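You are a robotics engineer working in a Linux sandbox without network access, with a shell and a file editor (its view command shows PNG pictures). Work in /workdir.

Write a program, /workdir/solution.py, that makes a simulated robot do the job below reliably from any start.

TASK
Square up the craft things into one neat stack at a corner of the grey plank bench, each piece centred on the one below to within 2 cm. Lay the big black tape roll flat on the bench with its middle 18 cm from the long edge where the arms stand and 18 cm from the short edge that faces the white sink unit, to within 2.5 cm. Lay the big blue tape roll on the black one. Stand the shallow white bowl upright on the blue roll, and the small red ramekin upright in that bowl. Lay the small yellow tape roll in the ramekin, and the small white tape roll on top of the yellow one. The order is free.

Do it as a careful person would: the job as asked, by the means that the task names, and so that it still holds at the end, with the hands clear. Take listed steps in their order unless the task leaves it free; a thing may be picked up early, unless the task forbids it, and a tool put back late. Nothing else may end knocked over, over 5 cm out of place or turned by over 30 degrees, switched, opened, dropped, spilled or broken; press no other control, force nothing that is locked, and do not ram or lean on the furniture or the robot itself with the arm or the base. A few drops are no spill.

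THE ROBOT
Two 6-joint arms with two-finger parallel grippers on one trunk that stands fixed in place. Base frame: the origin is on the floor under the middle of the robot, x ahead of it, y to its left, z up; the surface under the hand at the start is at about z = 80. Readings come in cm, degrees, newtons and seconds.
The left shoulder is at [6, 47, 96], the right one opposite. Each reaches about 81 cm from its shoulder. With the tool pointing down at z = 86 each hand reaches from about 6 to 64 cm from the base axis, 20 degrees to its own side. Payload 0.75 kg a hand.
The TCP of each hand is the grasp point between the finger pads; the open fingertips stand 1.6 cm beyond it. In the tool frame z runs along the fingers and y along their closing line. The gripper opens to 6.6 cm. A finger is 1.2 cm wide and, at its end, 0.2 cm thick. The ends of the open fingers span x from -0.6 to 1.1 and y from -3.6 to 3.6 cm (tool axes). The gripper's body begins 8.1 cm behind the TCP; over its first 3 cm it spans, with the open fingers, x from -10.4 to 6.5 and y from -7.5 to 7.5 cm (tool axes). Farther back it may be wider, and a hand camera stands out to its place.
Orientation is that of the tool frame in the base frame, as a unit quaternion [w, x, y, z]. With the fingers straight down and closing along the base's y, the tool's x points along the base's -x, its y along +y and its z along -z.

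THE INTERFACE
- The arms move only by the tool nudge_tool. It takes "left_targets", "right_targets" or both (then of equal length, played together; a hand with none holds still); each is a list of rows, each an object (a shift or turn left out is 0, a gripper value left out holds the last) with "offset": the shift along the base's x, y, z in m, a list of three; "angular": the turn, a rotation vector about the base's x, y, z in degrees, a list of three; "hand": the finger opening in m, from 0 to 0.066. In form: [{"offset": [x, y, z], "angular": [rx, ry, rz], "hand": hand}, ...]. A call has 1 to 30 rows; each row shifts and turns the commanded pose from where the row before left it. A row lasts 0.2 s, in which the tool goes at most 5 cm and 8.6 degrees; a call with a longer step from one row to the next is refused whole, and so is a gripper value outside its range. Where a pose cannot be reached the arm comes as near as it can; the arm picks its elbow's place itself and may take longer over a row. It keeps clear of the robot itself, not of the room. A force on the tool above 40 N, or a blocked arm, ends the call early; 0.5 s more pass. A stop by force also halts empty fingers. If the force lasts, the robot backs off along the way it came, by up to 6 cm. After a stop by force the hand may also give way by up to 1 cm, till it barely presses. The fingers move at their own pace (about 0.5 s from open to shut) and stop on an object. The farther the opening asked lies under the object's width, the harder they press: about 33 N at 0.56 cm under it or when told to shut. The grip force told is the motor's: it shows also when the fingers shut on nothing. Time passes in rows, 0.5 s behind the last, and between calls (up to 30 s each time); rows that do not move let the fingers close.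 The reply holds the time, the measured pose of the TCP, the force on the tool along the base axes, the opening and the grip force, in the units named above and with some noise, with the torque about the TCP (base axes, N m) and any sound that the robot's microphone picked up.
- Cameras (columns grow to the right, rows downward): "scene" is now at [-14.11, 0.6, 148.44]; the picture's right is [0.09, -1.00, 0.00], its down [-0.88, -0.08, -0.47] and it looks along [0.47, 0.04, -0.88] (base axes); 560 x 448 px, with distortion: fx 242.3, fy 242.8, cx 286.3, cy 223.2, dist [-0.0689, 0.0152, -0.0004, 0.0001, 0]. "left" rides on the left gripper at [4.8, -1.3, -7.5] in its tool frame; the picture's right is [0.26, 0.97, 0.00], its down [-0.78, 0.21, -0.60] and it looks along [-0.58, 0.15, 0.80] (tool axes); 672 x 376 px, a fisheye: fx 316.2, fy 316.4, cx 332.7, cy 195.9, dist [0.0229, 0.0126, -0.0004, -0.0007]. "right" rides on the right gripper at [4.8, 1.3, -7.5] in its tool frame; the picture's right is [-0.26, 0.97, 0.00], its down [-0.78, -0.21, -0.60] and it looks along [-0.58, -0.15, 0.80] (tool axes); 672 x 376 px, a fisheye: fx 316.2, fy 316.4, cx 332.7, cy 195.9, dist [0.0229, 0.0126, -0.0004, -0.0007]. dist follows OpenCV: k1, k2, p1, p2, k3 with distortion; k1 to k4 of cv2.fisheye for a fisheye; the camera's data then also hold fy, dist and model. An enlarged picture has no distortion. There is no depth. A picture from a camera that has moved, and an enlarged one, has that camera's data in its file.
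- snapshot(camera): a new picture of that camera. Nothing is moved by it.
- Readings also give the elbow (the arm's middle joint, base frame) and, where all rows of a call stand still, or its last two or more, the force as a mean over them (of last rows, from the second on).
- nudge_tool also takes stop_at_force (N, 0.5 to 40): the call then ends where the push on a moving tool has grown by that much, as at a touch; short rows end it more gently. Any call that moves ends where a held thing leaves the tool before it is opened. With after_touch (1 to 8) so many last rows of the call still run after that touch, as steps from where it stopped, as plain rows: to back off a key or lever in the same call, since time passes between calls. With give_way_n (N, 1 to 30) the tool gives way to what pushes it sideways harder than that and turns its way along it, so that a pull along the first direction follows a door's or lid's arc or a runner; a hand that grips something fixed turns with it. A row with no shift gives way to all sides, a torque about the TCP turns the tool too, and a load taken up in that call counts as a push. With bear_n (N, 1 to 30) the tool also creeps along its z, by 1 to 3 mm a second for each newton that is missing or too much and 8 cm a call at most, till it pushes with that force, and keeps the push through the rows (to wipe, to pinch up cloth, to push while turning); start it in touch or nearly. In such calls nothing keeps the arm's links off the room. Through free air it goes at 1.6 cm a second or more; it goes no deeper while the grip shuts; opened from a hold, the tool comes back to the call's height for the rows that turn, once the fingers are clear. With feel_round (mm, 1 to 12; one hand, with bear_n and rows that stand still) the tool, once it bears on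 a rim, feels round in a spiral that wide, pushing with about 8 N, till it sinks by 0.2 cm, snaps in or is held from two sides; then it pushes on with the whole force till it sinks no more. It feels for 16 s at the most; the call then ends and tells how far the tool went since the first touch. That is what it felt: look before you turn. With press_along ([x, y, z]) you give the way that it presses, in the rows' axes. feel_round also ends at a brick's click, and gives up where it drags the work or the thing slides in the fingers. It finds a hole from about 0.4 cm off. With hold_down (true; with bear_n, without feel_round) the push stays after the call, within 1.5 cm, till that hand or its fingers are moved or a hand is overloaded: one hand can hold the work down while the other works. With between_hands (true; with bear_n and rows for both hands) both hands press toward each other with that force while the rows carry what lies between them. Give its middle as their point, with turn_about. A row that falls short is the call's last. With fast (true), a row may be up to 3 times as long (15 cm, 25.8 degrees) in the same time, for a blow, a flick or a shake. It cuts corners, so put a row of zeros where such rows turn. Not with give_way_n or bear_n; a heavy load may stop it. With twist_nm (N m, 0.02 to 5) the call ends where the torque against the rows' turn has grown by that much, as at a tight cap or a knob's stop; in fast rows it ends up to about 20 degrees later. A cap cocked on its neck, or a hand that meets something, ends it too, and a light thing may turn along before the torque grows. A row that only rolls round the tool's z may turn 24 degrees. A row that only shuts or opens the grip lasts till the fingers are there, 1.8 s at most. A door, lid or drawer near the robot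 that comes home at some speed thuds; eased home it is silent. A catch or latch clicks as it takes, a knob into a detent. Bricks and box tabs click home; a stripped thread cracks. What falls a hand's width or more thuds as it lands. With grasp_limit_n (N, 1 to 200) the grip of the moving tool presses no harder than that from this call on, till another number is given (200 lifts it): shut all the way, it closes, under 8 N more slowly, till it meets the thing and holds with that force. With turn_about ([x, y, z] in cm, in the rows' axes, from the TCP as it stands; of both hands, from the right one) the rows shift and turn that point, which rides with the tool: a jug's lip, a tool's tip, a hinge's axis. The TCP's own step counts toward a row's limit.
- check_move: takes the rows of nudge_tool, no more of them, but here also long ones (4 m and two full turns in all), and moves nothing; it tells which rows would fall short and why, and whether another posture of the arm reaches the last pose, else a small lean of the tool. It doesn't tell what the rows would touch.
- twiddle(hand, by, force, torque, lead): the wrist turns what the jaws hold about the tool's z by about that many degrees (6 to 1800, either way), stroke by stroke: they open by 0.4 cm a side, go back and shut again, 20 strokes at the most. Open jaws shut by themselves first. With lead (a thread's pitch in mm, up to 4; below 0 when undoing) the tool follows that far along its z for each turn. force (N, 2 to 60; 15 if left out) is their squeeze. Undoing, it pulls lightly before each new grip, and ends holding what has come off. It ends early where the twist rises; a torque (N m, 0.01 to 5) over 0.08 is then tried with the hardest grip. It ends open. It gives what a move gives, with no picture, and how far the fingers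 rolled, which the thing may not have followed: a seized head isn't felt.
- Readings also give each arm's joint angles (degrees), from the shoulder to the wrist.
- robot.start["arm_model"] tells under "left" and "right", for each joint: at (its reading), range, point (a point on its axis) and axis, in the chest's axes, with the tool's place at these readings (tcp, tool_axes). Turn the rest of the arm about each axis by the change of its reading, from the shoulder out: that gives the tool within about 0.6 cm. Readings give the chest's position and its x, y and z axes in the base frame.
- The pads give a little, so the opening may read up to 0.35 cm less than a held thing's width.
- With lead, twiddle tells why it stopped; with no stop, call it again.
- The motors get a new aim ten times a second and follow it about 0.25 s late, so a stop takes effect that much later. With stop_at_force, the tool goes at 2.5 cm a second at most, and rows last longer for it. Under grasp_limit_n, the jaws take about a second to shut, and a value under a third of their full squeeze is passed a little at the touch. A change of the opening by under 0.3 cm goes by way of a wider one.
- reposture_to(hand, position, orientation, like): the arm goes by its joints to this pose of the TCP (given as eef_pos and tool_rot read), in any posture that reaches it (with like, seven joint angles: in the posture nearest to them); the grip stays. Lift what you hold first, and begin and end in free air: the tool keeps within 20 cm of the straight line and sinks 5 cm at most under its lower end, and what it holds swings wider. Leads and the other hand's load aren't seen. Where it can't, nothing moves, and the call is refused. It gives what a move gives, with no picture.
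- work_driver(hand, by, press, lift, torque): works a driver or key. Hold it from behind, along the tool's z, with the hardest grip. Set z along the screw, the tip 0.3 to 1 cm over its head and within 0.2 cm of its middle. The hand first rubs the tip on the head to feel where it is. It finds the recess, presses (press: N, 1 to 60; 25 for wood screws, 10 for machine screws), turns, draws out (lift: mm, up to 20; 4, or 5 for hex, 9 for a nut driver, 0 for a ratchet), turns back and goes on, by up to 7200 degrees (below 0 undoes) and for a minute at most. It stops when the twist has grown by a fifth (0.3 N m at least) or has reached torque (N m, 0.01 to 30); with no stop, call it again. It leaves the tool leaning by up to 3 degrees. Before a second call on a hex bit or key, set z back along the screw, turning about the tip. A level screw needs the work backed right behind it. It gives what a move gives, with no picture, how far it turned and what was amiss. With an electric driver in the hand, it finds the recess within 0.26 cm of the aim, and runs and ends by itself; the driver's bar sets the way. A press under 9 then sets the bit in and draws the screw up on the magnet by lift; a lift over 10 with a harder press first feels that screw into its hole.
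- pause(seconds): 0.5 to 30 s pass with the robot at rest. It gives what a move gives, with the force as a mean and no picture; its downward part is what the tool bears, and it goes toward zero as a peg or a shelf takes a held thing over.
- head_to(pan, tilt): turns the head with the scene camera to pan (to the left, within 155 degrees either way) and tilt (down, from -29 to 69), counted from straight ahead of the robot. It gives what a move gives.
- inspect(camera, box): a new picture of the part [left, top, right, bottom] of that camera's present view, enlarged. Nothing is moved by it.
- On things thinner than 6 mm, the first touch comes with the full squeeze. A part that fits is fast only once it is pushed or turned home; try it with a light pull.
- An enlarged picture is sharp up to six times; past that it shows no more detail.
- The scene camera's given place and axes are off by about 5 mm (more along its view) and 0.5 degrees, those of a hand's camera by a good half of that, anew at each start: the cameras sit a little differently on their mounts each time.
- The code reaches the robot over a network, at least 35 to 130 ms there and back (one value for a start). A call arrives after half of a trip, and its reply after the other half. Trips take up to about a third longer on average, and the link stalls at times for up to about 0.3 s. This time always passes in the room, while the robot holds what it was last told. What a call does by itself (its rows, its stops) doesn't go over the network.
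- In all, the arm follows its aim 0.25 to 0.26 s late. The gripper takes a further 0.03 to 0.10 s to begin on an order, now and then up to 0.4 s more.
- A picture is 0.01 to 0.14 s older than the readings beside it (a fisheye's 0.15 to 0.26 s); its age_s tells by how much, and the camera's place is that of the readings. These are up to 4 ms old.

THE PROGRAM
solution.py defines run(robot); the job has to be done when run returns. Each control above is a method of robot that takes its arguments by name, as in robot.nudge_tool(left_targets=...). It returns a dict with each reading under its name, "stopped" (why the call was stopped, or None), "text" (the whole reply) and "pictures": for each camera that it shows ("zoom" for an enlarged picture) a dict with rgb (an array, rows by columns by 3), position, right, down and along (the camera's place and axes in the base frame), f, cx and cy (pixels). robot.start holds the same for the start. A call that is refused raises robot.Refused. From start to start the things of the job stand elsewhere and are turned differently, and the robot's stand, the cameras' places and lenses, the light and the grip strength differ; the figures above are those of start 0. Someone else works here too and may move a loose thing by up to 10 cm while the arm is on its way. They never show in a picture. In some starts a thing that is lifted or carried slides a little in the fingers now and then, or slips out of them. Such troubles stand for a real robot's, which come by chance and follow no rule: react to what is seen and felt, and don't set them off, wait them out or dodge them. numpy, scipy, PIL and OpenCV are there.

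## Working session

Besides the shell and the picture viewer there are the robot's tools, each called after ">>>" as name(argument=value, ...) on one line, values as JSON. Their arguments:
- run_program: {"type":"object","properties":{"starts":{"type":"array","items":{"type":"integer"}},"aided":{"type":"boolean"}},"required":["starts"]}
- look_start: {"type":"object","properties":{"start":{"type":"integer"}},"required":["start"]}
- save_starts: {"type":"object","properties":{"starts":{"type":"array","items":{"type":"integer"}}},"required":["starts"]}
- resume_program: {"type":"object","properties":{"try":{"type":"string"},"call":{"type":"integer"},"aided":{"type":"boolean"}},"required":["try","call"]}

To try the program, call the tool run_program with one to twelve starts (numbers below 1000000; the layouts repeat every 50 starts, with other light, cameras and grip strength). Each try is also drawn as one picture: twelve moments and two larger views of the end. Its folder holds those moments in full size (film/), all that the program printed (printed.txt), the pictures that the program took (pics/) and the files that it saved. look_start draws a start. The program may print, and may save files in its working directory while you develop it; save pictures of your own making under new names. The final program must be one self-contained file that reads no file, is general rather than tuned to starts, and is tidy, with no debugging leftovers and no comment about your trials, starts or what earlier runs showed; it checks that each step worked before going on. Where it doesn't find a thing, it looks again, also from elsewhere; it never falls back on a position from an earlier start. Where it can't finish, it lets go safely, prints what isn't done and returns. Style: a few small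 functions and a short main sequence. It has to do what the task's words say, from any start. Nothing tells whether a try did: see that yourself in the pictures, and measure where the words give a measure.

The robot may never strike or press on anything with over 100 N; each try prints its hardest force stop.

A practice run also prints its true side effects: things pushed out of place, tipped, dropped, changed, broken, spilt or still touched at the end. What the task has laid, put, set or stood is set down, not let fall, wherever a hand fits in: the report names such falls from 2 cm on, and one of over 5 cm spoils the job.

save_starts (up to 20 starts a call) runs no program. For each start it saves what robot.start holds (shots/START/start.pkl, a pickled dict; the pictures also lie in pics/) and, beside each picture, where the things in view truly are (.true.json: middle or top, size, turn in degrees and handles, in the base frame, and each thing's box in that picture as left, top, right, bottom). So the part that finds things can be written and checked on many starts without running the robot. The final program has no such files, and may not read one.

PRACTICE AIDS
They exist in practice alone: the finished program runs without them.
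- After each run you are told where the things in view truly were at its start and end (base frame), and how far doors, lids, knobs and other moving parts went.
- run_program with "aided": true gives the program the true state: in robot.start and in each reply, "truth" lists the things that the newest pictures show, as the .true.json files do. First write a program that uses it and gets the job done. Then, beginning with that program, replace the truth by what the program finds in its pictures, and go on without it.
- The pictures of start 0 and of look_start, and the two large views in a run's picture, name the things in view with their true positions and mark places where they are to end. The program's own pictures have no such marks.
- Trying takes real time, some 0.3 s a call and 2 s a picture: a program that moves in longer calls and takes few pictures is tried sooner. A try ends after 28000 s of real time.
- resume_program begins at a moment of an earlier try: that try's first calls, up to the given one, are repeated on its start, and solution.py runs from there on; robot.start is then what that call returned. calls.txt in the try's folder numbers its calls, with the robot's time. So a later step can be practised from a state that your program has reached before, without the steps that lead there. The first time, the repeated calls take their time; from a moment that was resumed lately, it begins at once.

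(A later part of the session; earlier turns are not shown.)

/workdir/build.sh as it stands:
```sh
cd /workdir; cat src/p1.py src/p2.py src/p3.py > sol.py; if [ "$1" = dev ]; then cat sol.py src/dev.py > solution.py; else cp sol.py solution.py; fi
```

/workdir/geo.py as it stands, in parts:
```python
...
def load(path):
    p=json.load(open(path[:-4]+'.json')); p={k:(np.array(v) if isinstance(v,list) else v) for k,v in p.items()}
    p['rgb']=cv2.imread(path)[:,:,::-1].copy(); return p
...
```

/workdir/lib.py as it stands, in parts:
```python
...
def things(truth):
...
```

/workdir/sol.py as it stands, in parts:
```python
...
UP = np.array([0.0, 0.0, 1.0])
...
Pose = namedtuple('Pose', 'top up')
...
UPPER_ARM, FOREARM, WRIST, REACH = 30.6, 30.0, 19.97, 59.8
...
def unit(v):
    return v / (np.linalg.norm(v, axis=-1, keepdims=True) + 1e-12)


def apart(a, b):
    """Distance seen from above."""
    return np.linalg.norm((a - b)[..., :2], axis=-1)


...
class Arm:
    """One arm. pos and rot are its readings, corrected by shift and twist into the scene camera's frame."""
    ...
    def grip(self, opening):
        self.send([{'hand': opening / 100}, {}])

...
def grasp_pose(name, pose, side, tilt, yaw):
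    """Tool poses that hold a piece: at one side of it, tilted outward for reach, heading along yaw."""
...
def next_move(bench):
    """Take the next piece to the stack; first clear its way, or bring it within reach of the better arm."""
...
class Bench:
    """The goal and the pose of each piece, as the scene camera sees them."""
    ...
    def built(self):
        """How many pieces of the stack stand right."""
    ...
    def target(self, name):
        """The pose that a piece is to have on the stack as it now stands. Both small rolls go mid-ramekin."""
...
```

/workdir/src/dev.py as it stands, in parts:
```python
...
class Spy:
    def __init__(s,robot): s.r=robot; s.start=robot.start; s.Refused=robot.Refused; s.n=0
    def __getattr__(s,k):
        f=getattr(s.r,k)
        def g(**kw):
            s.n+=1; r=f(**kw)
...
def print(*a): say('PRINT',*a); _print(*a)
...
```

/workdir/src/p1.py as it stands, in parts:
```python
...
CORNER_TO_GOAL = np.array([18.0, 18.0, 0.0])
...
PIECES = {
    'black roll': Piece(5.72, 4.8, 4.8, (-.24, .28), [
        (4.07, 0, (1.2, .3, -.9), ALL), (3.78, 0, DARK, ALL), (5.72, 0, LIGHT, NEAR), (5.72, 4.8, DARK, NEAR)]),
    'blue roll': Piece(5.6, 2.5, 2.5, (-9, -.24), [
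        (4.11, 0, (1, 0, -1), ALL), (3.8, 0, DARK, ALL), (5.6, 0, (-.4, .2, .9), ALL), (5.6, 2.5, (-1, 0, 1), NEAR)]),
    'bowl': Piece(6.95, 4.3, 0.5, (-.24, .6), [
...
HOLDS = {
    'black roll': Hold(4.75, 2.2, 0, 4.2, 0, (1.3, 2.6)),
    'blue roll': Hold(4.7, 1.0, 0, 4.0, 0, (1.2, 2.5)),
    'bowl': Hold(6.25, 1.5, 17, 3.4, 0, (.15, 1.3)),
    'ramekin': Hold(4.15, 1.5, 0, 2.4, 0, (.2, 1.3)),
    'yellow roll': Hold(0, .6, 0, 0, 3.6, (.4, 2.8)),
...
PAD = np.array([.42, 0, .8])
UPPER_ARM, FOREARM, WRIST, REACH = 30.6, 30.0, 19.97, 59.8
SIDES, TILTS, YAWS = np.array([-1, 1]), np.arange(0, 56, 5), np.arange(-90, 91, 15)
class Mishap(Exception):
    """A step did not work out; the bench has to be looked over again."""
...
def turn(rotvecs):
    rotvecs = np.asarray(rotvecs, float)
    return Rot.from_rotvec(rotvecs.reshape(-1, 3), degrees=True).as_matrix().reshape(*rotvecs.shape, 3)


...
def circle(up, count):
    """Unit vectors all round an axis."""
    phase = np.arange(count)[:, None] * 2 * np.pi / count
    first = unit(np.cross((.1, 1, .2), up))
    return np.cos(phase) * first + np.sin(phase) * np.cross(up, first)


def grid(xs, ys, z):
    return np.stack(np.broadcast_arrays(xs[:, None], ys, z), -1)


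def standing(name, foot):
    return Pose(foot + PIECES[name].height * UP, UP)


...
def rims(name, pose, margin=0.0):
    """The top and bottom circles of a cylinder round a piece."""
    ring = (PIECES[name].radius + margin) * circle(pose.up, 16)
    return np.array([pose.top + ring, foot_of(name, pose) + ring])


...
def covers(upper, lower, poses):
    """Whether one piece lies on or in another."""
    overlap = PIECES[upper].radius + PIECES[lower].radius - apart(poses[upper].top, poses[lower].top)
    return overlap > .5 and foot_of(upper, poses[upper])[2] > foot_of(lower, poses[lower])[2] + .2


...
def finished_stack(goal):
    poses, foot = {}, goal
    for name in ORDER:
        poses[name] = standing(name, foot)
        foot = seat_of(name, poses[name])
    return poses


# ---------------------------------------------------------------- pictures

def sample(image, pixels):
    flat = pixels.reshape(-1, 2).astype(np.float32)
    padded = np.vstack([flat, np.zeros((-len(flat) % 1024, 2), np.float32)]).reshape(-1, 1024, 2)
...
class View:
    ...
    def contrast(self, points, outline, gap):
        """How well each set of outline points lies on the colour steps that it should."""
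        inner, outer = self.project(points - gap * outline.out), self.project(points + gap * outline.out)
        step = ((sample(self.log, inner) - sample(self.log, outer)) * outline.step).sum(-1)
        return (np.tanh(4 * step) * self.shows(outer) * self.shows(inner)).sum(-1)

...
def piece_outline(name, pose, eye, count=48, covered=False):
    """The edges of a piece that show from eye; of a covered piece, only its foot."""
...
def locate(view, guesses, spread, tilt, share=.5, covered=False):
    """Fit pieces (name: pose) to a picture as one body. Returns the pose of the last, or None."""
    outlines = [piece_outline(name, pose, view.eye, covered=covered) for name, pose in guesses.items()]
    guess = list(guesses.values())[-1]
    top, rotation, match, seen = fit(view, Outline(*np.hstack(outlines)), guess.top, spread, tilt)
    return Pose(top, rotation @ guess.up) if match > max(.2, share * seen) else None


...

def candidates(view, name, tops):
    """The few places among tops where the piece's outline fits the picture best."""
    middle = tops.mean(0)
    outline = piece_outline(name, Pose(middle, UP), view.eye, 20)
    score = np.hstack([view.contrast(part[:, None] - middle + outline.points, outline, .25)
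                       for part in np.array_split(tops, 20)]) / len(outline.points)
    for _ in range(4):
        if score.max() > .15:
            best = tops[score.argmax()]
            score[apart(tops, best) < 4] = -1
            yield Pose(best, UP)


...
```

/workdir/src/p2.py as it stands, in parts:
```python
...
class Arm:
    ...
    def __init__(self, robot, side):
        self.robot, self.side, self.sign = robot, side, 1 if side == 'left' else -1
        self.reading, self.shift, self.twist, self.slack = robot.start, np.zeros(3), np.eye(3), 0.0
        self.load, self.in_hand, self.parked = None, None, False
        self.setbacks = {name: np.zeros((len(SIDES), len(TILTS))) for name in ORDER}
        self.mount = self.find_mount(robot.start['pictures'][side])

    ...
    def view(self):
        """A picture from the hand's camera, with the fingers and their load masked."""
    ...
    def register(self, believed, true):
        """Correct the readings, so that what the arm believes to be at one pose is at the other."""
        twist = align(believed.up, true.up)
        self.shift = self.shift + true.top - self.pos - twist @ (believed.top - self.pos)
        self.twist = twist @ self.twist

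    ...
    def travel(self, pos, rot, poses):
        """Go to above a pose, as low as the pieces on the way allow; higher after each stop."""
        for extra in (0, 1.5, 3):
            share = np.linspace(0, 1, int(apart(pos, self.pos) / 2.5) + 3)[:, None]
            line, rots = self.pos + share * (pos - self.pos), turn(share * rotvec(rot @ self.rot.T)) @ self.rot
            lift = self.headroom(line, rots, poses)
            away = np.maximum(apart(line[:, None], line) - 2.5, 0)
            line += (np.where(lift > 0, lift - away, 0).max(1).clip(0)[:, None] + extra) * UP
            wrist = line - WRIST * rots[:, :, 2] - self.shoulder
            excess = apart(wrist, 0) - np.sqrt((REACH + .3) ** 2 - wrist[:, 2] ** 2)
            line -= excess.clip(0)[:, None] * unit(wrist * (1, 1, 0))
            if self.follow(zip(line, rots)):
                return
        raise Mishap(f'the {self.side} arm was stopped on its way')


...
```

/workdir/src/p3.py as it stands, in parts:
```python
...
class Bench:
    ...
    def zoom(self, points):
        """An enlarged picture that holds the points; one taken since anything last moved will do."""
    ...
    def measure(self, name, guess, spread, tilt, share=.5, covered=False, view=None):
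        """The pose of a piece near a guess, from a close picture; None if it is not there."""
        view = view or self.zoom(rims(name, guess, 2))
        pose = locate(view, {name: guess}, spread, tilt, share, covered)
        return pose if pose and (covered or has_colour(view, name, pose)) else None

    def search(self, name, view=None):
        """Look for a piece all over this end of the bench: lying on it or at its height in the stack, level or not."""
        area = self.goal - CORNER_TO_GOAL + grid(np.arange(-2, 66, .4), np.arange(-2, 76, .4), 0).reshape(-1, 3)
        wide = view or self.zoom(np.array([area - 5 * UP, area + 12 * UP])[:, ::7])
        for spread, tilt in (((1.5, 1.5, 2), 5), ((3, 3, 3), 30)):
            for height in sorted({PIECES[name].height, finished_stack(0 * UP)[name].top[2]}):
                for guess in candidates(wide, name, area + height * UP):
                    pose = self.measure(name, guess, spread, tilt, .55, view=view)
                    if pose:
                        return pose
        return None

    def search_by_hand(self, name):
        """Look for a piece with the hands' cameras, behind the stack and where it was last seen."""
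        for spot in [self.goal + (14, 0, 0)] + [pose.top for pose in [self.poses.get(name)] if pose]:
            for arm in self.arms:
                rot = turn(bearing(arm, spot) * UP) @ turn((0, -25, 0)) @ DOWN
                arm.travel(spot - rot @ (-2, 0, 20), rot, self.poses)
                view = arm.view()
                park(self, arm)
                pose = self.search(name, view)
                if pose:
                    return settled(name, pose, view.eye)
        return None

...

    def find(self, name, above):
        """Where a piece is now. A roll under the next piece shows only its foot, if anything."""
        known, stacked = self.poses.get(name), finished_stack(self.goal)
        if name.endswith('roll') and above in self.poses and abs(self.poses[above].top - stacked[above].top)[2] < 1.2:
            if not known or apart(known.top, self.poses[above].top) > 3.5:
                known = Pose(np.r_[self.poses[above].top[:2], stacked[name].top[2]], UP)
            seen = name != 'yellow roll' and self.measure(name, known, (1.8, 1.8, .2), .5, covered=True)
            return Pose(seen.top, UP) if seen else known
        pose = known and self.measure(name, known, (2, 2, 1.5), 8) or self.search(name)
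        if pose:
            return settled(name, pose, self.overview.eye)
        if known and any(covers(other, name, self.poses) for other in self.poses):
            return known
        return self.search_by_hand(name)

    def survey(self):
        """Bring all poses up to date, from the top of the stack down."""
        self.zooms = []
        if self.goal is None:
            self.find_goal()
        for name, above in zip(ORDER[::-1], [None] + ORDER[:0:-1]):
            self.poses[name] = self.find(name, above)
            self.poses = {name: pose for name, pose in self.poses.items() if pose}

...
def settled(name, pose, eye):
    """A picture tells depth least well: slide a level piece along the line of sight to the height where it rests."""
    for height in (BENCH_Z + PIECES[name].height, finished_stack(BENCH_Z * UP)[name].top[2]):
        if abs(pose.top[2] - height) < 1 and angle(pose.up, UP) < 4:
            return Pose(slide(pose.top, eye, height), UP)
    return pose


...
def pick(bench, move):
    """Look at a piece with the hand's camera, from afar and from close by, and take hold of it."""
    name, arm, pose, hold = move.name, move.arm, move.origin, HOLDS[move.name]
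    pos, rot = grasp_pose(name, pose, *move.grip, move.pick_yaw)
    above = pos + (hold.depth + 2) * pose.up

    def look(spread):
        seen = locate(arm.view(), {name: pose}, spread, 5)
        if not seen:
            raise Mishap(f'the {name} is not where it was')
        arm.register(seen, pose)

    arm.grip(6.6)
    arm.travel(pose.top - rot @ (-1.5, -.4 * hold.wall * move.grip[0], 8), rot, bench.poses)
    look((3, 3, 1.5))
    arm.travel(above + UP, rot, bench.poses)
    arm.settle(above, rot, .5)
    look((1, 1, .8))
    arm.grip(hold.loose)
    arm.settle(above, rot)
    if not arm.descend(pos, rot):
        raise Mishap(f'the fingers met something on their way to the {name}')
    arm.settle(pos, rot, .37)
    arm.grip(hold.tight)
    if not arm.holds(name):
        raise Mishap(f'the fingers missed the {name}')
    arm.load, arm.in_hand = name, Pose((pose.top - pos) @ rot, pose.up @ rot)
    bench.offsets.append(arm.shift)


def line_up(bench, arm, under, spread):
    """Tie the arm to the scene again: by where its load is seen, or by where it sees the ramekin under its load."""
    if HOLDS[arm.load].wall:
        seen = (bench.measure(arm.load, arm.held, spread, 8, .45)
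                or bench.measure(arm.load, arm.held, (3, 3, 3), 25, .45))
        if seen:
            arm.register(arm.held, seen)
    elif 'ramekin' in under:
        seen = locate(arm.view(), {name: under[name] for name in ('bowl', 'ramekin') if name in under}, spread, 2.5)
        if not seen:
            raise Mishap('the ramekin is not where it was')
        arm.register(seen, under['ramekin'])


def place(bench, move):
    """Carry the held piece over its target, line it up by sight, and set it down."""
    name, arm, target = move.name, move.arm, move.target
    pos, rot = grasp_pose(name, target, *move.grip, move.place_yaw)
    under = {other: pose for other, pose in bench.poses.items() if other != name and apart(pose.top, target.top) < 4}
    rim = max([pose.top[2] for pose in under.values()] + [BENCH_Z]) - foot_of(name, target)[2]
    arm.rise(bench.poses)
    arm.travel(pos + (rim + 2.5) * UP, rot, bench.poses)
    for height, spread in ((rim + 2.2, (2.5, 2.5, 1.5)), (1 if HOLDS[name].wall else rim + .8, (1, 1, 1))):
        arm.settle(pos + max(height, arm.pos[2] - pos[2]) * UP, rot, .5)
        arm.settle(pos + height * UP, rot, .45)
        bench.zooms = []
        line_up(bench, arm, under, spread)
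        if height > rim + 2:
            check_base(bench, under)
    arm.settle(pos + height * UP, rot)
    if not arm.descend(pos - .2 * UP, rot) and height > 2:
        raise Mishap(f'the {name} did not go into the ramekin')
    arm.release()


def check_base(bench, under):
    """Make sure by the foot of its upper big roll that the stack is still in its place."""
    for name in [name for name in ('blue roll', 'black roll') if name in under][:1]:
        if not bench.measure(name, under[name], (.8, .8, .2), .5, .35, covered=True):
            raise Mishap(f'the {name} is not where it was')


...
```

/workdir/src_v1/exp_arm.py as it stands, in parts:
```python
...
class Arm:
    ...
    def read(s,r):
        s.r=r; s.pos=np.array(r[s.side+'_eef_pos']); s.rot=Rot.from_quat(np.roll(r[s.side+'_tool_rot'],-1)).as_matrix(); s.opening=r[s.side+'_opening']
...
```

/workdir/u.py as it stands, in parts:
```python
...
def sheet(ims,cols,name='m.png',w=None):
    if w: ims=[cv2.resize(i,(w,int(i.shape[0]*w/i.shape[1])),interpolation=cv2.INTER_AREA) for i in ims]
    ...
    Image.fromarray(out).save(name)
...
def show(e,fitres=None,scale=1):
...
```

```bash
cd /workdir && cat t18.py; cat > t20.py <<'E'
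from u import *
M=pickle.load(open('runs/016_start10/mot.pkl','rb'))
for m in M:
    if 160<=m['n']<=182:
        r=m['r']; s=m['side']
        sh=np.array([6,47 if s=='left' else -47,96]); p=np.array(r[s+'_eef_pos']); F=np.array(r[s+'_force']); Mo=np.array(r[s+'_moment'])
        R=Rot.from_quat(np.roll(r[s+'_tool_rot'],-1)).as_matrix(); w=p-WRIST*R[:,2]; ax=unit(np.cross(UP,w-sh))
        tau=ax@(np.cross((p-sh)/100,F)+Mo)
        print(m['n'],m['who'],'t%.1f'%m['t'],p,np.array(r[s+'_joint angles']),'span %.1f'%np.linalg.norm(w-sh),'tau %.2f'%tau,[ (np.array(x.get('offset',(0,0,0)))*100).round(2).tolist() for x in m['rows']][:2])
print([m for m in M if m['n']==179][0]['r']['text'])
print([m for m in M if m['n']==177][0]['r']['text'])
E
python3 t20.py
```

```text
from u import *
import collections
rows=[];M=collections.defaultdict(list)
for d in sorted(glob.glob(sys.argv[1])):
    if not os.path.exists(d+'/mot.pkl'): continue
    for m in pickle.load(open(d+'/mot.pkl','rb')):
        s=m['side']; r=m['r']; pos=np.array(r[s+'_eef_pos']); rot=Rot.from_quat(np.roll(r[s+'_tool_rot'],-1)).as_matrix()
        w=pos-WRIST*rot[:,2]; span=np.linalg.norm(w-(6,47 if s=='left' else -47,96))
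        rows.append((span,np.linalg.norm(r[s+'_force']),bool(r['stopped'])))
        if m['who']!='grip' and not r['stopped']: M[m['stage'],m['who']].append(pos-m['goal'])
rows=np.array(rows)
for lo,hi in zip((0,45,50,53,55,56,57,58,59,59.5,60),(45,50,53,55,56,57,58,59,59.5,60,70)):
    k=(rows[:,0]>lo)&(rows[:,0]<=hi)
    if k.any(): print(lo,hi,k.sum(),np.percentile(rows[k,1],[50,90,100]),'stops',int(rows[k,2].sum()))
for k,v in M.items():
    v=np.array(v); print(k,len(v),'xy',np.percentile(apart(v,0),[50,90,100]),'z',np.percentile(v[:,2],[0,10,50,90,100]))
160 settle t205.2 [45.82 29.54 84.67] [ 23.7  18.6   0.  109.3  -0.2  38.8   0.7] span 39.7 tau 2.14 [[0.35, -0.15, 1.43], [-0.09, 0.37, -0.12]]
161 settle t206.2 [45.86 29.72 84.71] [ 23.5  18.3   0.  109.7  -0.2  38.3   0.3] span 39.6 tau 0.11 [[-0.11, 0.34, -0.12], [0, 0, 0]]
162 settle t207.2 [45.75 29.95 84.65] [ 23.4  18.3   0.  109.8  -0.5  38.6   0.6] span 39.5 tau 1.04 [[-0.15, 0.16, -0.16], [0, 0, 0]]
163 descend t208.8 [45.79 29.98 82.15] [ 23.3  21.4   0.  110.9  -0.7  34.4   0.6] span 39.1 tau -3.04 [[-0.36, 0.16, -1.39], [-0.01, -0.02, -0.9]]
164 grip t215.7 [45.79 29.97 82.15] [ 23.3  21.4   0.  110.9  -0.6  34.4   0.5] span 39.1 tau -0.03 [[0, 0, 0], [0, 0, 0]]
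165 rise t216.9 [45.26 30.2  83.97] [ 23.3  18.6   0.  110.9  -0.4  37.9   0.7] span 39.1 tau 4.41 [[0.36, -0.15, 1.49], [0.0, 0.0, 2.52]]
166 travel t221.6 [39.66 -4.83 97.11] [57.1 56.9  0.  15.4 -0.3 93.7 -0.2] span 60.6 tau -2.07 [[0.0, 0.0, 0.01], [-0.4, -2.21, 0.81]]
167 settle t222.6 [38.73 -4.93 95.52] [57.5 56.9  0.  18.3  0.8 93.2 -0.2] span 60.5 tau -1.81 [[-0.77, -0.33, 0.0], [0, 0, 0]]
168 settle t223.7 [38.76 -5.1  97.95] [57.6 55.9  0.  15.8  0.9 94.2 -0.2] span 60.5 tau 2.21 [[-0.03, 0.04, 2.76], [0.16, -0.23, 1.59]]
169 settle t224.9 [38.71 -5.15 97.41] [57.6 56.3  0.  16.   1.  94.1 -0.1] span 60.6 tau -3.20 [[0.03, -0.04, -2.75], [0.13, -0.06, -0.84]]
170 settle t225.7 [38.67 -5.15 97.45] [57.6 56.2  0.  16.1  1.1 94.1 -0.1] span 60.5 tau 2.99 [[-0.01, 0.02, 2.74], [0.18, -0.01, -0.86]]
171 settle t226.8 [38.76 -5.2  96.03] [57.5 55.7  0.  19.7  1.1 91.8 -0.1] span 60.4 tau 1.14 [[0.22, -0.01, -0.9], [0, 0, 0]]
172 settle t227.8 [38.85 -5.08 95.56] [57.5 55.4  0.  21.4  0.7 90.8  0.1] span 60.3 tau 5.24 [[0.13, 0.04, 0.52], [0, 0, 0]]
173 settle t228.8 [38.95 -5.17 96.66] [57.5 55.   0.  20.   0.6 91.3  0.2] span 60.4 tau -0.06 [[0.04, -0.08, 0.99], [0, 0, 0]]
176 settle t230.4 [39.26 -4.66 95.41] [57.5 54.   0.  24.2 -0.7 89.4  0. ] span 60.2 tau 1.93 [[0.02, -0.02, -2.74], [0.1, 0.2, 0.0]]
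177 settle t231.4 [39.11 -4.94 97.49] [57.8 57.1  0.  14.3 -0.8 94.9 -0.2] span 60.5 tau 0.24 [[-0.21, -0.31, 1.25], [0, 0, 0]]
178 settle t232.4 [39.14 -5.04 95.74] [57.8 58.8  0.  14.1 -0.8 94.7 -0.4] span 60.5 tau 0.33 [[-0.06, -0.03, -0.83], [0, 0, 0]]
179 settle t233.6 [38.99 -4.86 99.89] [57.9 55.   0.  14.  -1.1 95.2 -0.4] span 60.6 tau 0.63 [[-0.02, 0.02, 2.75], [-0.09, 0.07, 0.92]]
180 rise t234.7 [39.09 -5.04 97.08] [58.  57.8  0.  13.7 -1.4 95.  -0.4] span 60.6 tau 0.60 [[0.11, -0.17, -2.72], [0.0, 0.0, 0.7]]
181 travel t239.5 [45.18 30.05 86.84] [ 23.9  14.4   0.  111.2  -1.6  39.8   1.6] span 39.0 tau -2.26 [[0.0, 0.0, 0.0], [-0.02, 0.04, 2.65]]
182 settle t240.5 [45.39 30.28 86.83] [ 23.8  14.8   0.  110.4  -2.8  40.8   2.2] span 39.3 tau 1.26 [[0.69, 0.03, 0.0], [0, 0, 0]]
t: 233.6
left_eef_pos: [38.99, -4.86, 99.89]
left_tool_rot: [0.125, 0.481, 0.866, -0.059]
left_force: [-3.7, 8.5, -2.2]
left_moment: [-0.34, -0.14, -0.06]
left_opening: 2.04
left_finger_force: 0.0
left_joint angles: [57.9, 55.0, 0.0, 14.0, -1.1, 95.2, -0.4]
left_elbow: [21.07, 23.23, 108.06]
right_eef_pos: [21.73, -46.72, 113.78]
right_tool_rot: [0.024, -0.002, 1.0, -0.01]
right_force: [0.0, -0.9, 0.5]
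right_moment: [0.01, 0.0, 0.01]
right_opening: 3.94
right_finger_force: 0.0
right_joint angles: [2.6, -37.3, 0.0, 107.3, -1.3, 107.2, 2.0]
right_elbow: [-7.68, -47.73, 123.53]
left joints allow a turn about the tool's z of: [170.0, -170.0]
chest position: [-0.0, 0.01, 96.01]
chest axes: [[1.0, 0.0, 0.0], [0.0, 1.0, 0.0], [0.0, 0.0, 1.0]]
head pan, tilt: [0.0, 49.9]
t: 231.4
left_eef_pos: [39.11, -4.94, 97.49]
left_tool_rot: [0.109, 0.48, 0.869, -0.051]
left_force: [-4.9, 9.2, -1.2]
left_moment: [-0.33, -0.13, 0.0]
left_opening: 2.03
left_finger_force: 0.0
left_joint angles: [57.8, 57.1, 0.0, 14.3, -0.8, 94.9, -0.2]
left_elbow: [21.29, 23.04, 107.33]
right_eef_pos: [21.73, -46.72, 113.78]
right_tool_rot: [0.024, -0.002, 1.0, -0.01]
right_force: [0.1, -0.1, 0.4]
right_moment: [-0.02, -0.02, 0.03]
right_opening: 3.94
right_finger_force: 0.1
right_joint angles: [2.6, -37.3, 0.0, 107.3, -1.3, 107.2, 2.0]
right_elbow: [-7.68, -47.73, 123.53]
left joints allow a turn about the tool's z of: [170.0, -170.0]
chest position: [-0.0, 0.01, 96.01]
chest axes: [[1.0, 0.0, 0.0], [0.0, 1.0, 0.0], [0.0, 0.0, 1.0]]
head pan, tilt: [0.0, 49.9]
```

```bash
cd /workdir && cat t8.py; ls shots | tr '\n' ' '; ls shots/0 shots/0/pics; python3 -c "
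import json;d=json.load(open('shots/0/pics/'+sorted(__import__('os').listdir('shots/0/pics'))[-1]));print(str(d)[:900])"
```

```text
from sol import *
import sol,pickle,json,glob,time
from lib import things
np.set_printoptions(suppress=True,linewidth=200,precision=2)
N={'black':'black roll','blue':'blue roll','bowl':'bowl','ramekin':'ramekin','yellow':'yellow roll','white':'white roll'}
class R: pass
R.start=pickle.load(open('shots/0/start.pkl','rb')); arms=[Arm(R,'left'),Arm(R,'right')]
GY={13:-15,29:-15,33:-25,47:-25}
def layout(s):
    tr=sum([json.load(open(f))['things'] for f in glob.glob(f'shots/{s}/pics/*.true.json')],[]); b=[t for t in tr if t['name']=='bench top']
    return {N[k]:Pose(c,UP) for k,c in things(tr).items()},np.r_[np.array(b[0]['top'][:2])-[24.5,62],80] if b else np.array([38.,GY[s],80])
if __name__=='__main__':
  for s in range(50):
    b=Bench(R,arms); b.poses,b.goal=layout(s); out=[]; t=time.time()
    for k in range(12):
        try: m=next_move(b)
        except Mishap as e: out.append(str(e)); break
        if not m: break
        out.append('%s%s%d%s(%.0f)'%(m[0][:3],m[1].arm.side[0].upper(),m[1].grip[1],'*' if apart(m[2].top,b.goal)>5 else '',m[1].cost)); b.poses[m[0]]=m[2]
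    print(s,b.goal[:2],' '.join(out),'%.1fs'%(time.time()-t))
0 1 10 11 12 13 14 15 16 17 18 19 2 20 21 22 23 24 25 26 27 28 29 3 30 31 32 33 34 35 36 37 38 39 4 40 41 42 43 44 45 46 47 48 49 5 6 7 8 9 shots/0:
pics
start.pkl

shots/0/pics:
000_left.json
000_left.png
000_left.true.json
000_right.json
000_right.png
000_right.true.json
000_scene.json
000_scene.png
000_scene.true.json
{'time_s': 0.0, 'things': [{'name': 'duct tape', 'centre': [33.2, 4.2, 82.4], 'size': [11.5, 11.5, 4.8], 'yaw': 131.0, 'tilt': 0, 'foot_top_z': [80.0, 84.8], 'box': [272, 173, 307, 210]}, {'name': 'bench top', 'top': [62.5, 52.0, 80.0], 'size': [156.0, 80.5], 'yaw': -90.0}, {'name': 'masking tape', 'centre': [54.5, -22.4, 81.2], 'size': [11.2, 11.2, 2.5], 'yaw': -2.0, 'tilt': 0, 'foot_top_z': [80.0, 82.5], 'box': [349, 140, 380, 167]}, {'name': 'shallow bowl', 'centre': [53.2, 24.1, 82.2], 'size': [14.0, 13.8, 4.3], 'yaw': -1.0, 'tilt': 0, 'foot_top_z': [80.0, 84.3], 'box': [222, 129, 260, 160]}, {'name': 'ramekin', 'centre': [58.7, -5.5, 82.3], 'size': [9.0, 8.8, 4.6], 'yaw': -38.0, 'tilt': 0, 'foot_top_z': [80.0, 84.6], 'box': [308, 127, 333, 153]}, {'name': 'dish', 'top': [53.2, 24.1, 80.5], 'size': [7.9, 7.9], 'yaw': -1.0}, {'name': 'insulating tape', 'centre': [32.9, 25.5, 80.9], 's
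```

```bash
cd /workdir && cat > t8.py <<'E'
from sol import *
import sol,pickle,json,glob,time,sys
from lib import things
np.set_printoptions(suppress=True,linewidth=200,precision=2)
N={'black':'black roll','blue':'blue roll','bowl':'bowl','ramekin':'ramekin','yellow':'yellow roll','white':'white roll'}
class R: pass
R.start=pickle.load(open('shots/0/start.pkl','rb')); arms=[Arm(R,'left'),Arm(R,'right')]
GY={13:-15,29:-15,33:-25,47:-25}
def layout(s):
    tr=sum([json.load(open(f))['things'] for f in glob.glob(f'shots/{s}/pics/*.true.json')],[]); b=[t for t in tr if t['name']=='bench top']
    return {N[k]:Pose(c,UP) for k,c in things(tr).items()},np.r_[np.array(b[0]['top'][:2])-[24.25,62],80] if b else np.array([38.,GY[s],80])
def span(m,pose,yaw):
    pos,rot=grasp_pose(m.name,pose,*m.grip,yaw); w=pos-WRIST*rot[:,2]
    return max(np.linalg.norm(w+l*UP-m.arm.shoulder) for l in(0,6))
if __name__=='__main__':
  if len(sys.argv)>1: sol.REACH=float(sys.argv[1])
  for s in range(50):
    b=Bench(R,arms); b.poses,b.goal=layout(s); out=[]; t=time.time(); mn=min((p.top-b.goal)[0] for p in b.poses.values())
    for k in range(14):
        if b.built()==6: break
        try: m=next_move(b)
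        except Mishap as e: out.append(str(e)); break
        sp=max(span(m,m.origin,m.pick_yaw),span(m,m.target,m.place_yaw))
        out.append('%s%s%d%s%s'%(m.name[:3],m.arm.side[0].upper(),m.grip[1],'*' if apart(m.target.top,b.goal)>5 else '','(%.1f)'%sp if sp>58 else '')); b.poses[m.name]=m.target
    print(s,b.goal[:2].round(),'%.0f'%mn,' '.join(out))
E
(python3 t8.py 59.8 > a.txt &  python3 t8.py 58.8 > b.txt; wait); cat b.txt; echo; diff a.txt b.txt | grep '^<'
```

```text
0 [ 38. -10.] -5 blaR10 bluR5 bowL20 ramR30 yelL0* yelR0 whiR5
1 [38.  0.] -15 blaL10 bluR20 whiR0* bowL10 ramL45 yelL10 whiR10(58.3)
2 [ 38. -25.] -12 blaR0 bluR15 whiR0* bowR35 ramR35(58.0) yelR5(58.2) whiR0
3 [ 38. -15.] -10 blaR0 bluR10 bowL30 ramR40 yelL0* yelR0 whiR0
4 [38.  0.] -7 blaL10 bluR15 bowL10 ramL30 yelL10 whiR10(58.3)
5 [43. -5.] -13 blaR20 bluR20 whiR0* bowL30 ramL40(58.3) yelL5* yelR10 whiR10
6 [ 38. -25.] -10 blaR0 bluR5 bowR20 ramR40 yelR0 whiR5
7 [38.  0.] -8 blaL10 bluR15 bowL10 ramL25(58.3) yelL10 whiR10(58.3)
8 [38.  0.] -13 blaL10 bluR15 bowL10 ramL20 yelL10 whiR10(58.3)
9 [ 38. -10.] -11 blaR15 bluR25 bowL20 ramR30(58.1) yelL0* yelR0 whiR0
10 [38. -5.] -8 blaL15 bluR10 bowL20 ramL40 yelL5* yelR5 whiR10
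11 [38. -5.] -3 blaL15 bluR35 bowL5 ramL35 yelL5* yelR5 whiR5
12 [ 38. -10.] -10 blaR0 bluR5 bowL20 ramR30 yelL0* yelR0 whiR5
13 [ 38. -15.] -10 blaR0 bluR0 bowR30 ramR35(58.0) yelL0* yelR0 whiR5
14 [38. -5.] -7 blaL15 bluR25 whiR0* bowL15 ramL35 yelL5* yelR5 whiR5
15 [38. -5.] -5 blaL15 bluR10 whiR0* bowL5 ramL35 yelL5* yelR5 whiR5
16 [ 38. -10.] -12 blaR5 bluR25 bowL20 ramR25(58.0) yelL0* yelR0 whiR0
17 [ 38. -15.] -11 blaR0 bluR15 whiR0* bowL35 ramR30 yelL0* yelR5(58.4) whiR0
18 [38. -5.] -10 blaL15 bluR25 bowL20 ramL30 yelL5* yelR5 whiR10
19 [43. -5.] -10 blaL25 bluR35 bowL20 ramL35 yelL5* yelR10 whiR10
20 [ 38. -10.] -8 blaR0 bluR20 bowL20 ramR35 yelL0* yelR0 whiR5
21 [ 38. -15.] -8 blaR5 bluR5 bowL30 ramR40 yelL0* yelR0 whiR0
22 [38. -5.] -8 blaR10 bluR20 bowL15 ramL25 yelL5* yelR5 whiR10
23 [38. -5.] -8 blaR5 bluR10 bowL5 ramR40(58.0) yelL5* yelR5 whiR5
24 [38.  5.] -10 blaL0 bluR20 whiR0* bowL5 ramL40 yelL5 whiL5
25 [38. -5.] -5 blaL15 bluR15 whiR0* bowL15 ramR45 yelL5* yelR5 whiR5
26 [38.  0.] -13 blaL10 bluR15 bowL10 ramL40 yelL10 whiR10(58.3)
27 [38. -5.] -5 blaL15 bluR15 whiR0* bowL15 ramL25 yelL5* yelR5 whiR5
28 [ 38. -15.] -4 blaR0 bluR0 whiR0* bowL35 ramR35 yelL0* yelR5(58.4) whiR0
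29 [ 38. -15.] -10 blaR0 bluR0 whiR0* bowR10 ramR40(58.2) yelL0* yelR5(58.3) whiR0
30 [ 38. -10.] -7 blaR0 bluR20 whiR0* bowL20 ramR20 yelL0* yelR15 whiR0
31 [ 38. -15.] -7 blaR5 bluR10 bowL35 ramR40 yelL0* yelR0 whiR5
32 [ 43. -10.] -8 blaR5 bluR35 bowL25 ramR30(58.5) yelL0* yelR5 whiR10
33 [ 38. -25.] 1 blaR10 bluR10 bowL10* bowR5 ramR40 yelL0* yelR0 whiR0
34 [ 38. -15.] -4 blaR5 bluR25 bowL35 ramR30 yelL0* yelR0 whiR0
35 [ 38. -15.] -10 blaR0 bluR20 bowL35 ramR40 yelL0* yelR0 whiR0
36 [38. -5.] -13 blaR10 bluR15 whiR0* bowL5 ramR30 yelL5* yelR5 whiR5
37 [38.  0.] -13 blaL10 bluR15 bowL10 ramL40 yelL10 whiR10(58.3)
38 [ 38. -10.] -10 blaR15 bluR25 bowL25 ramR20 yelL0* yelR0 whiR0
39 [ 38. -10.] -12 blaR0 bluR20 bowL20 ramR30 yelL0* yelR0 whiR0
40 [43.  0.] -7 blaL15 bluR40 bowL10 ramL35(58.6) yelL15(58.5) whiR20
41 [38.  0.] -2 blaL10 bluR20 whiR0* bowL10 ramL35 yelL10 whiR10(58.3)
42 [38. -5.] -15 blaL15 bluR40 whiR0* bowL15 ramR25 yelL5* yelR5 whiR5
43 [ 38. -15.] -1 blaR0 bluR10 bowL30 ramR35 yelL0* yelR0 whiR10
44 [ 38. -15.] 1 blaR30 bluR25 bowL35 ramR35 yelL0* yelR0 whiR0
45 [ 38. -15.] -6 blaR10 bluR10 bowL30 ramR40 yelL0* yelR0 whiR5
46 [ 38. -10.] -10 blaR5 bluR15 bowL35 ramR35 yelL0* yelR0 whiR5
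47 [ 38. -25.] -2 blaR0 bluR0 bowL20* bowR10 ramR40 yelR5(58.5) whiR0
48 [43. -5.] -9 blaL20 bluR40 ramL35* whiR0* bowL30 ramL30 yelL5* yelR10 whiR10
49 [38. -5.] -8 blaR0 bluR25 whiR0* bowL15 ramR40 yelL5* yelR5 whiR5

< 5 [43. -5.] -13 blaR20 bluR20 whiR0* bowL30 ramL40(58.3) yelL0* yelR10(59.6) whiR10
< 10 [38. -5.] -8 blaL15 bluR10 bowL20 ramL40 yelL15(59.7) whiR10
< 11 [38. -5.] -3 blaL15 bluR35 bowL5 ramL35 yelL15(59.7) whiR5
< 14 [38. -5.] -7 blaL15 bluR25 whiR0* bowL15 ramL35 yelL15(59.7) whiR5
< 15 [38. -5.] -5 blaL15 bluR10 whiR0* bowL5 ramL35 yelL15(59.7) whiR5
< 18 [38. -5.] -10 blaL15 bluR25 bowL20 ramL30 yelL15(59.7) whiR10
< 19 [43. -5.] -10 blaL25 bluR35 bowL20 ramL35 yelL0* yelR10(59.6) whiR10
< 22 [38. -5.] -8 blaR10 bluR20 bowL15 ramL25 yelL15(59.7) whiR10
< 23 [38. -5.] -8 blaR5 bluR10 bowL5 ramR40(58.0) yelL15(59.7) whiR5
< 25 [38. -5.] -5 blaL15 bluR15 whiR0* bowL15 ramR45 yelL15(59.7) whiR5
< 27 [38. -5.] -5 blaL15 bluR15 whiR0* bowL15 ramL25 yelL15(59.7) whiR5
< 30 [ 38. -10.] -7 blaR0 bluR20 whiR0* bowL20 ramR20 yelL0* yelR10(59.1) whiR0
< 36 [38. -5.] -13 blaR10 bluR15 whiR0* bowL5 ramR30 yelL15(59.7) whiR5
< 40 [43.  0.] -7 blaL15 bluR40 bowL10 ramL35(58.6) yelL15(58.5) whiR15(59.2)
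< 42 [38. -5.] -15 blaL15 bluR40 whiR0* bowL15 ramR25 yelL15(59.7) whiR5
< 48 [43. -5.] -9 blaL20 bluR40 ramL35* whiR0* bowL30 ramL30 yelL0* yelR10(59.6) whiR10
< 49 [38. -5.] -8 blaR0 bluR25 whiR0* bowL15 ramR40 yelL15(59.7) whiR5
```

```bash
cd /workdir && cat > t21.py <<'E'
from u import *
ims=[]
for a in sys.argv[1:]:
    d,k=a.split(':'); L=pickle.load(open('runs/'+d+'/log.pkl','rb')); ims.append(show(L[int(k)]))
sheet(ims,3,w=480)
E
python3 t21.py 016_start7:51 015_start90:50 016_start16:40 016_start14:49 016_start7:7 016_start11:45
```

```text
(no output)
```

View /workdir/m.png

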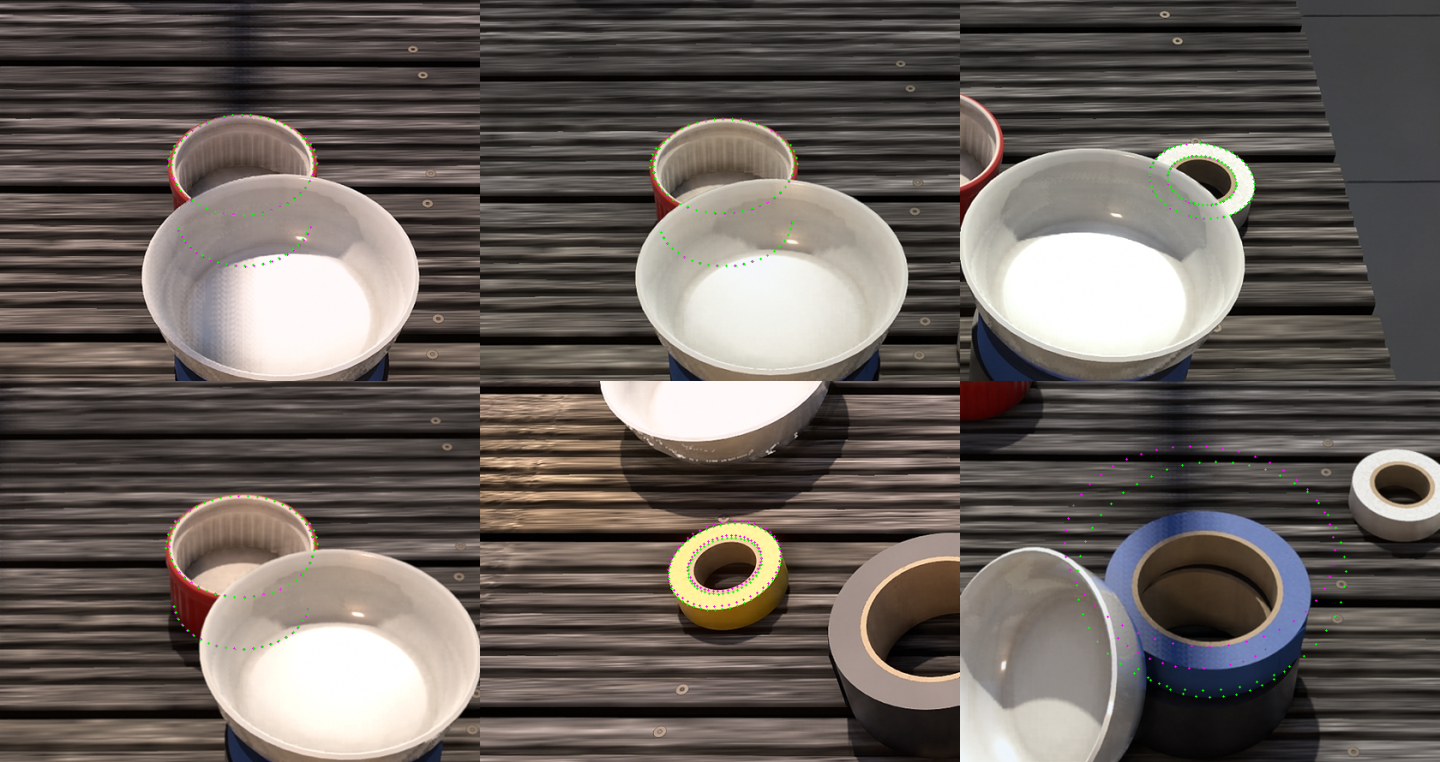

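```bash
cd /workdir && cp -r src src_v2 && python3 - <<'E'
import re
def sub(f,a,b):
    s=open(f).read(); assert s.count(a)==1,(f,a,s.count(a)); open(f,'w').write(s.replace(a,b))
P1,P2,P3='src/p1.py','src/p2.py','src/p3.py'
sub(P1,"30.6, 30.0, 19.97, 59.8","30.6, 30.0, 19.97, 58.8")
sub(P2,"(REACH + .3) ** 2","(REACH + .8) ** 2")
sub(P1,'''    return Pose(top, rotation @ guess.up) if match > max(.2, share * seen) else None
''','''    near = (abs(top - guess.top) < 1.3 * np.array(spread) + .2).all()
    return Pose(top, rotation @ guess.up) if near and match > max(.2, share * seen) else None
''')
sub(P1,'''def candidates(view, name, tops):
    """The few places among tops where the piece's outline fits the picture best."""
    middle = tops.mean(0)
    outline = piece_outline(name, Pose(middle, UP), view.eye, 20)
    score = np.hstack([view.contrast(part[:, None] - middle + outline.points, outline, .25)
                       for part in np.array_split(tops, 20)]) / len(outline.points)
    for _ in range(4):
        if score.max() > .15:
            best = tops[score.argmax()]
            score[apart(tops, best) < 4] = -1
            yield Pose(best, UP)
''','''def candidates(view, name, spots, lies):
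    """The few poses, each one of the lies moved to one of the spots, at which a piece fits the picture best."""
    middle, scores = spots.mean(0), []
    for lie in lies:
        outline = piece_outline(name, Pose(middle + lie.top, lie.up), view.eye, 20)
        scores.append(np.hstack([view.contrast(part[:, None] - middle + outline.points, outline, .25)
                                 for part in np.array_split(spots, 20)]) / len(outline.points))
    scores = np.array(scores)
    for _ in range(4):
        lie, spot = np.unravel_index(scores.argmax(), scores.shape)
        if scores[lie, spot] > .15:
            scores[:, apart(spots, spots[spot]) < 4] = -1
            yield Pose(spots[spot] + lies[lie].top, lies[lie].up)
''')
sub(P1,'''

# ---------------------------------------------------------------- pictures
''','''

def ways_to_lie(name):
    """Poses of a piece over a spot, in groups: on the bench, at its height in the stack, on or against something."""
    radius, height = PIECES[name][:2]
    ups = [turn(lean * axis) @ UP for lean in (14, 29, 44) for axis in circle(UP, 12)]
    leaning = [Pose((height * up[2] + radius * np.hypot(*up[:2])) * UP, up) for up in ups]
    raised = [standing(name, lift * UP) for lift in (2, 4.5, 7.5)]
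    return [standing(name, 0 * UP)], [finished_stack(0 * UP)[name]], leaning + raised


# ---------------------------------------------------------------- pictures
''')
sub(P3,'''        view = view or self.zoom(rims(name, guess, 2))
''','''        view = view or self.zoom(rims(name, guess, max(2, spread[0])))
''')
s=open(P3).read()
a=s.index('    def search(self, name, view=None):'); b=s.index('    def search_by_hand')
s=s[:a]+'''    def search(self, name, view=None):
        """Look for a piece all over this end of the bench."""
        area = self.goal - CORNER_TO_GOAL + grid(np.arange(-2, 66, .4), np.arange(-2, 76, .4), 0).reshape(-1, 3)
        wide = view or self.zoom(np.array([area - 5 * UP, area + 12 * UP])[:, ::7])
        for lies, tilt in zip(ways_to_lie(name), (5, 15, 12)):
            for guess in candidates(wide, name, area, lies):
                pose = self.measure(name, guess, (2, 2, 2), tilt, .63, view=view)
                if pose:
                    return pose
        return None

'''+s[b:]
a=s.index('    def find(self, name, above):'); b=s.index('    def survey')
s=s[:a]+'''    def find_covered(self, name, cover):
        """A roll under the next piece shows only its foot, if anything: it is where it was, or right under that."""
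        beneath = Pose(np.r_[cover.top[:2], finished_stack(self.goal)[name].top[2]], UP)
        known = self.poses.get(name, beneath)
        if name == 'yellow roll':
            return known if apart(known.top, cover.top) < 3 else beneath
        seen = self.measure_foot(name, known) or self.measure_foot(name, beneath)
        return Pose(seen.top, UP) if seen else beneath

    def find(self, name, above):
        """Where a piece is now, or None."""
        known, cover = self.poses.get(name), self.poses.get(above)
        if name.endswith('roll') and cover and abs(cover.top - finished_stack(self.goal)[above].top)[2] < 1.2:
            return self.find_covered(name, cover)
        pose = known and self.track(name, known, (2, 2, 1.5)) or self.search(name)
        if pose:
            return settled(name, pose, self.overview.eye)
        if known and any(covers(other, name, self.poses) for other in self.poses):
            return known
        return self.search_by_hand(name)

'''+s[b:]
s=s.replace('''    def search(self, name, view=None):''','''    def measure_foot(self, name, guess):
        return self.measure(name, guess, (.8, .8, .2), .5, .35, covered=True)

    def track(self, name, guess, spread):
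        """Find a piece again: close to where it should be, or else farther off and tilted."""
        return self.measure(name, guess, spread, 8) or self.measure(name, guess, (3.2, 3.2, 3), 25, .58)

    def search(self, name, view=None):''')
a=s.index('def line_up'); b=s.index('def place')
s=s[:a]+'''def line_up(bench, arm, under, spread):
    """Tie the arm to the scene again: by where its load is seen, or by where it sees the ramekin under its load."""
    believed = true = None
    if HOLDS[arm.load].wall:
        believed, true = arm.held, bench.track(arm.load, arm.held, spread)
    elif 'ramekin' in under:
        dishes = {name: under[name] for name in ('bowl', 'ramekin') if name in under}
        believed, true = locate(arm.view(), dishes, spread, 2.5), under['ramekin']
    if believed and true:
        arm.register(believed, true)
    elif under:
        raise Mishap(f'the {arm.load} could not be lined up with the stack')


'''+s[b:]
s=s.replace("if not bench.measure(name, under[name], (.8, .8, .2), .5, .35, covered=True):","if not bench.measure_foot(name, under[name]):")
s=s.replace("look((3, 3, 1.5))","look((2.2, 2.2, 1.5))")
open(P3,'w').write(s)
sub('src/dev.py',"def __init__(s,robot): s.r=robot; s.start=robot.start; s.Refused=robot.Refused; s.n=0","""def __init__(s,robot):
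        s.r=robot; s.start=dict(robot.start); s.Refused=robot.Refused; s.n=0; s.start['pictures']=dict(s.start.get('pictures') or {})
        for c in('left','right'):
            if c not in s.start['pictures']: s.start['pictures'][c]=robot.snapshot(camera=c)['pictures'][c]""")
E
bash build.sh dev; python3 -c "import solution"; grep -n 'c[0-9]' runs/016_start11/log.txt | sed -n '/^[0-9]*: 11[0-9]/p;/^[0-9]*: 12[0-9]/p' | cut -c1-120; sed -n '88,104p' runs/016_start11/calls.txt | cut -c1-140
```

```text
106: 110       c87 settle 3 cmd [ 0.07  0.25 -3.02] miss [-0.23  0.06  0.45] F [2.0, -1.9, 4.7] o 0.39
107: 111       c88 settle 2 cmd [ 0.23 -0.06 -0.45] miss [-0.15  0.19 -0.45] F [-12.5, 12.1, -3.9] o 0.39
108: 112       c89 settle 3 cmd [ 0.25 -0.3   2.35] miss [ 0.19 -0.04  0.02] F [0.5, -1.1, -8.9] o 0.39
111: 113       c91 descend 4 cmd [-0.32  0.17 -3.13] miss [0.22 0.03 0.24] F [3.1, -2.0, 4.5] o 0.39
112: 115       c92 grip 3 cmd [0. 0. 0.] miss  F [-3.2, 4.1, -1.8] o 3.38
114: 116       c93 rise 4 cmd [ 0.06 -0.07  7.5 ] miss [-0.01 -0.25 -0.21] F [-0.3, 0.3, -8.1] o 3.38
115: 121       c94 travel 21 cmd [-17.68  41.07  14.92] miss [ 0.19 -0.24  2.4 ] F [1.0, -1.2, -7.7] o 3.38
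88 110.6 s nudge_tool
89 111.8 s nudge_tool
90 111.8 s inspect
91 113.4 s nudge_tool
92 115.2 s nudge_tool
93 116.5 s nudge_tool
94 121.3 s nudge_tool
95 121.3 s inspect
96 121.5 s inspect
97 121.7 s inspect
98 121.8 s inspect
99 122.0 s inspect
100 122.2 s inspect
101 122.3 s inspect
102 123.0 s inspect
103 129.7 s nudge_tool
104 129.8 s snapshot
```

>>> resume_program(try="016_start11", call=94, aided=true)

```text
start 11: the program ran to its end; ended at 352 s after 160 calls; force stops 0; side effects: none; picture: runs/017_start11/film.png
truly, at the start (base frame, cm): duct tape middle [37.5, 8.7, 82.4], turned 166.0 degrees; bench top top [62.5, 57.0, 80.0], turned -90.0 degrees; masking tape middle [66.6, -14.0, 81.2], turned -86.0 degrees; shallow bowl middle [50.4, 25.9, 82.2], turned 79.0 degrees; ramekin middle [63.8, 9.6, 82.3], turned 48.0 degrees; dish top [50.4, 25.9, 80.5], turned 79.0 degrees; insulating tape middle [35.4, 26.7, 80.9], turned 5.0 degrees; ramekin top [63.8, 9.6, 80.8], turned 48.0 degrees; insulating tape middle [52.2, -18.3, 80.9], turned 4.0 degrees
truly, at the end (base frame, cm): duct tape middle [38.6, -5.0, 82.4], turned -178.0 degrees; bench top top [62.5, 57.0, 80.0], turned -90.0 degrees; masking tape middle [39.2, -5.3, 86.0], turned -30.0 degrees; shallow bowl middle [39.5, -5.6, 89.5], turned 106.0 degrees; ramekin middle [38.5, -5.3, 90.1], turned -15.0 degrees; dish top [39.5, -5.6, 87.8], turned 106.0 degrees; insulating tape middle [38.4, -5.4, 89.5], turned -99.0 degrees; ramekin top [38.5, -5.3, 88.6], turned -15.0 degrees; insulating tape middle [38.6, -5.4, 91.4], turned 39.0 degrees
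truly, parts that move: air pump dial turns from 0 (shut) to 90 (open) degrees: 0 at the start, 0 to 0 on the way, 0 at the end
The stack is done.
bowL10 ramL35 yelL5* yelR5 whiR5
```

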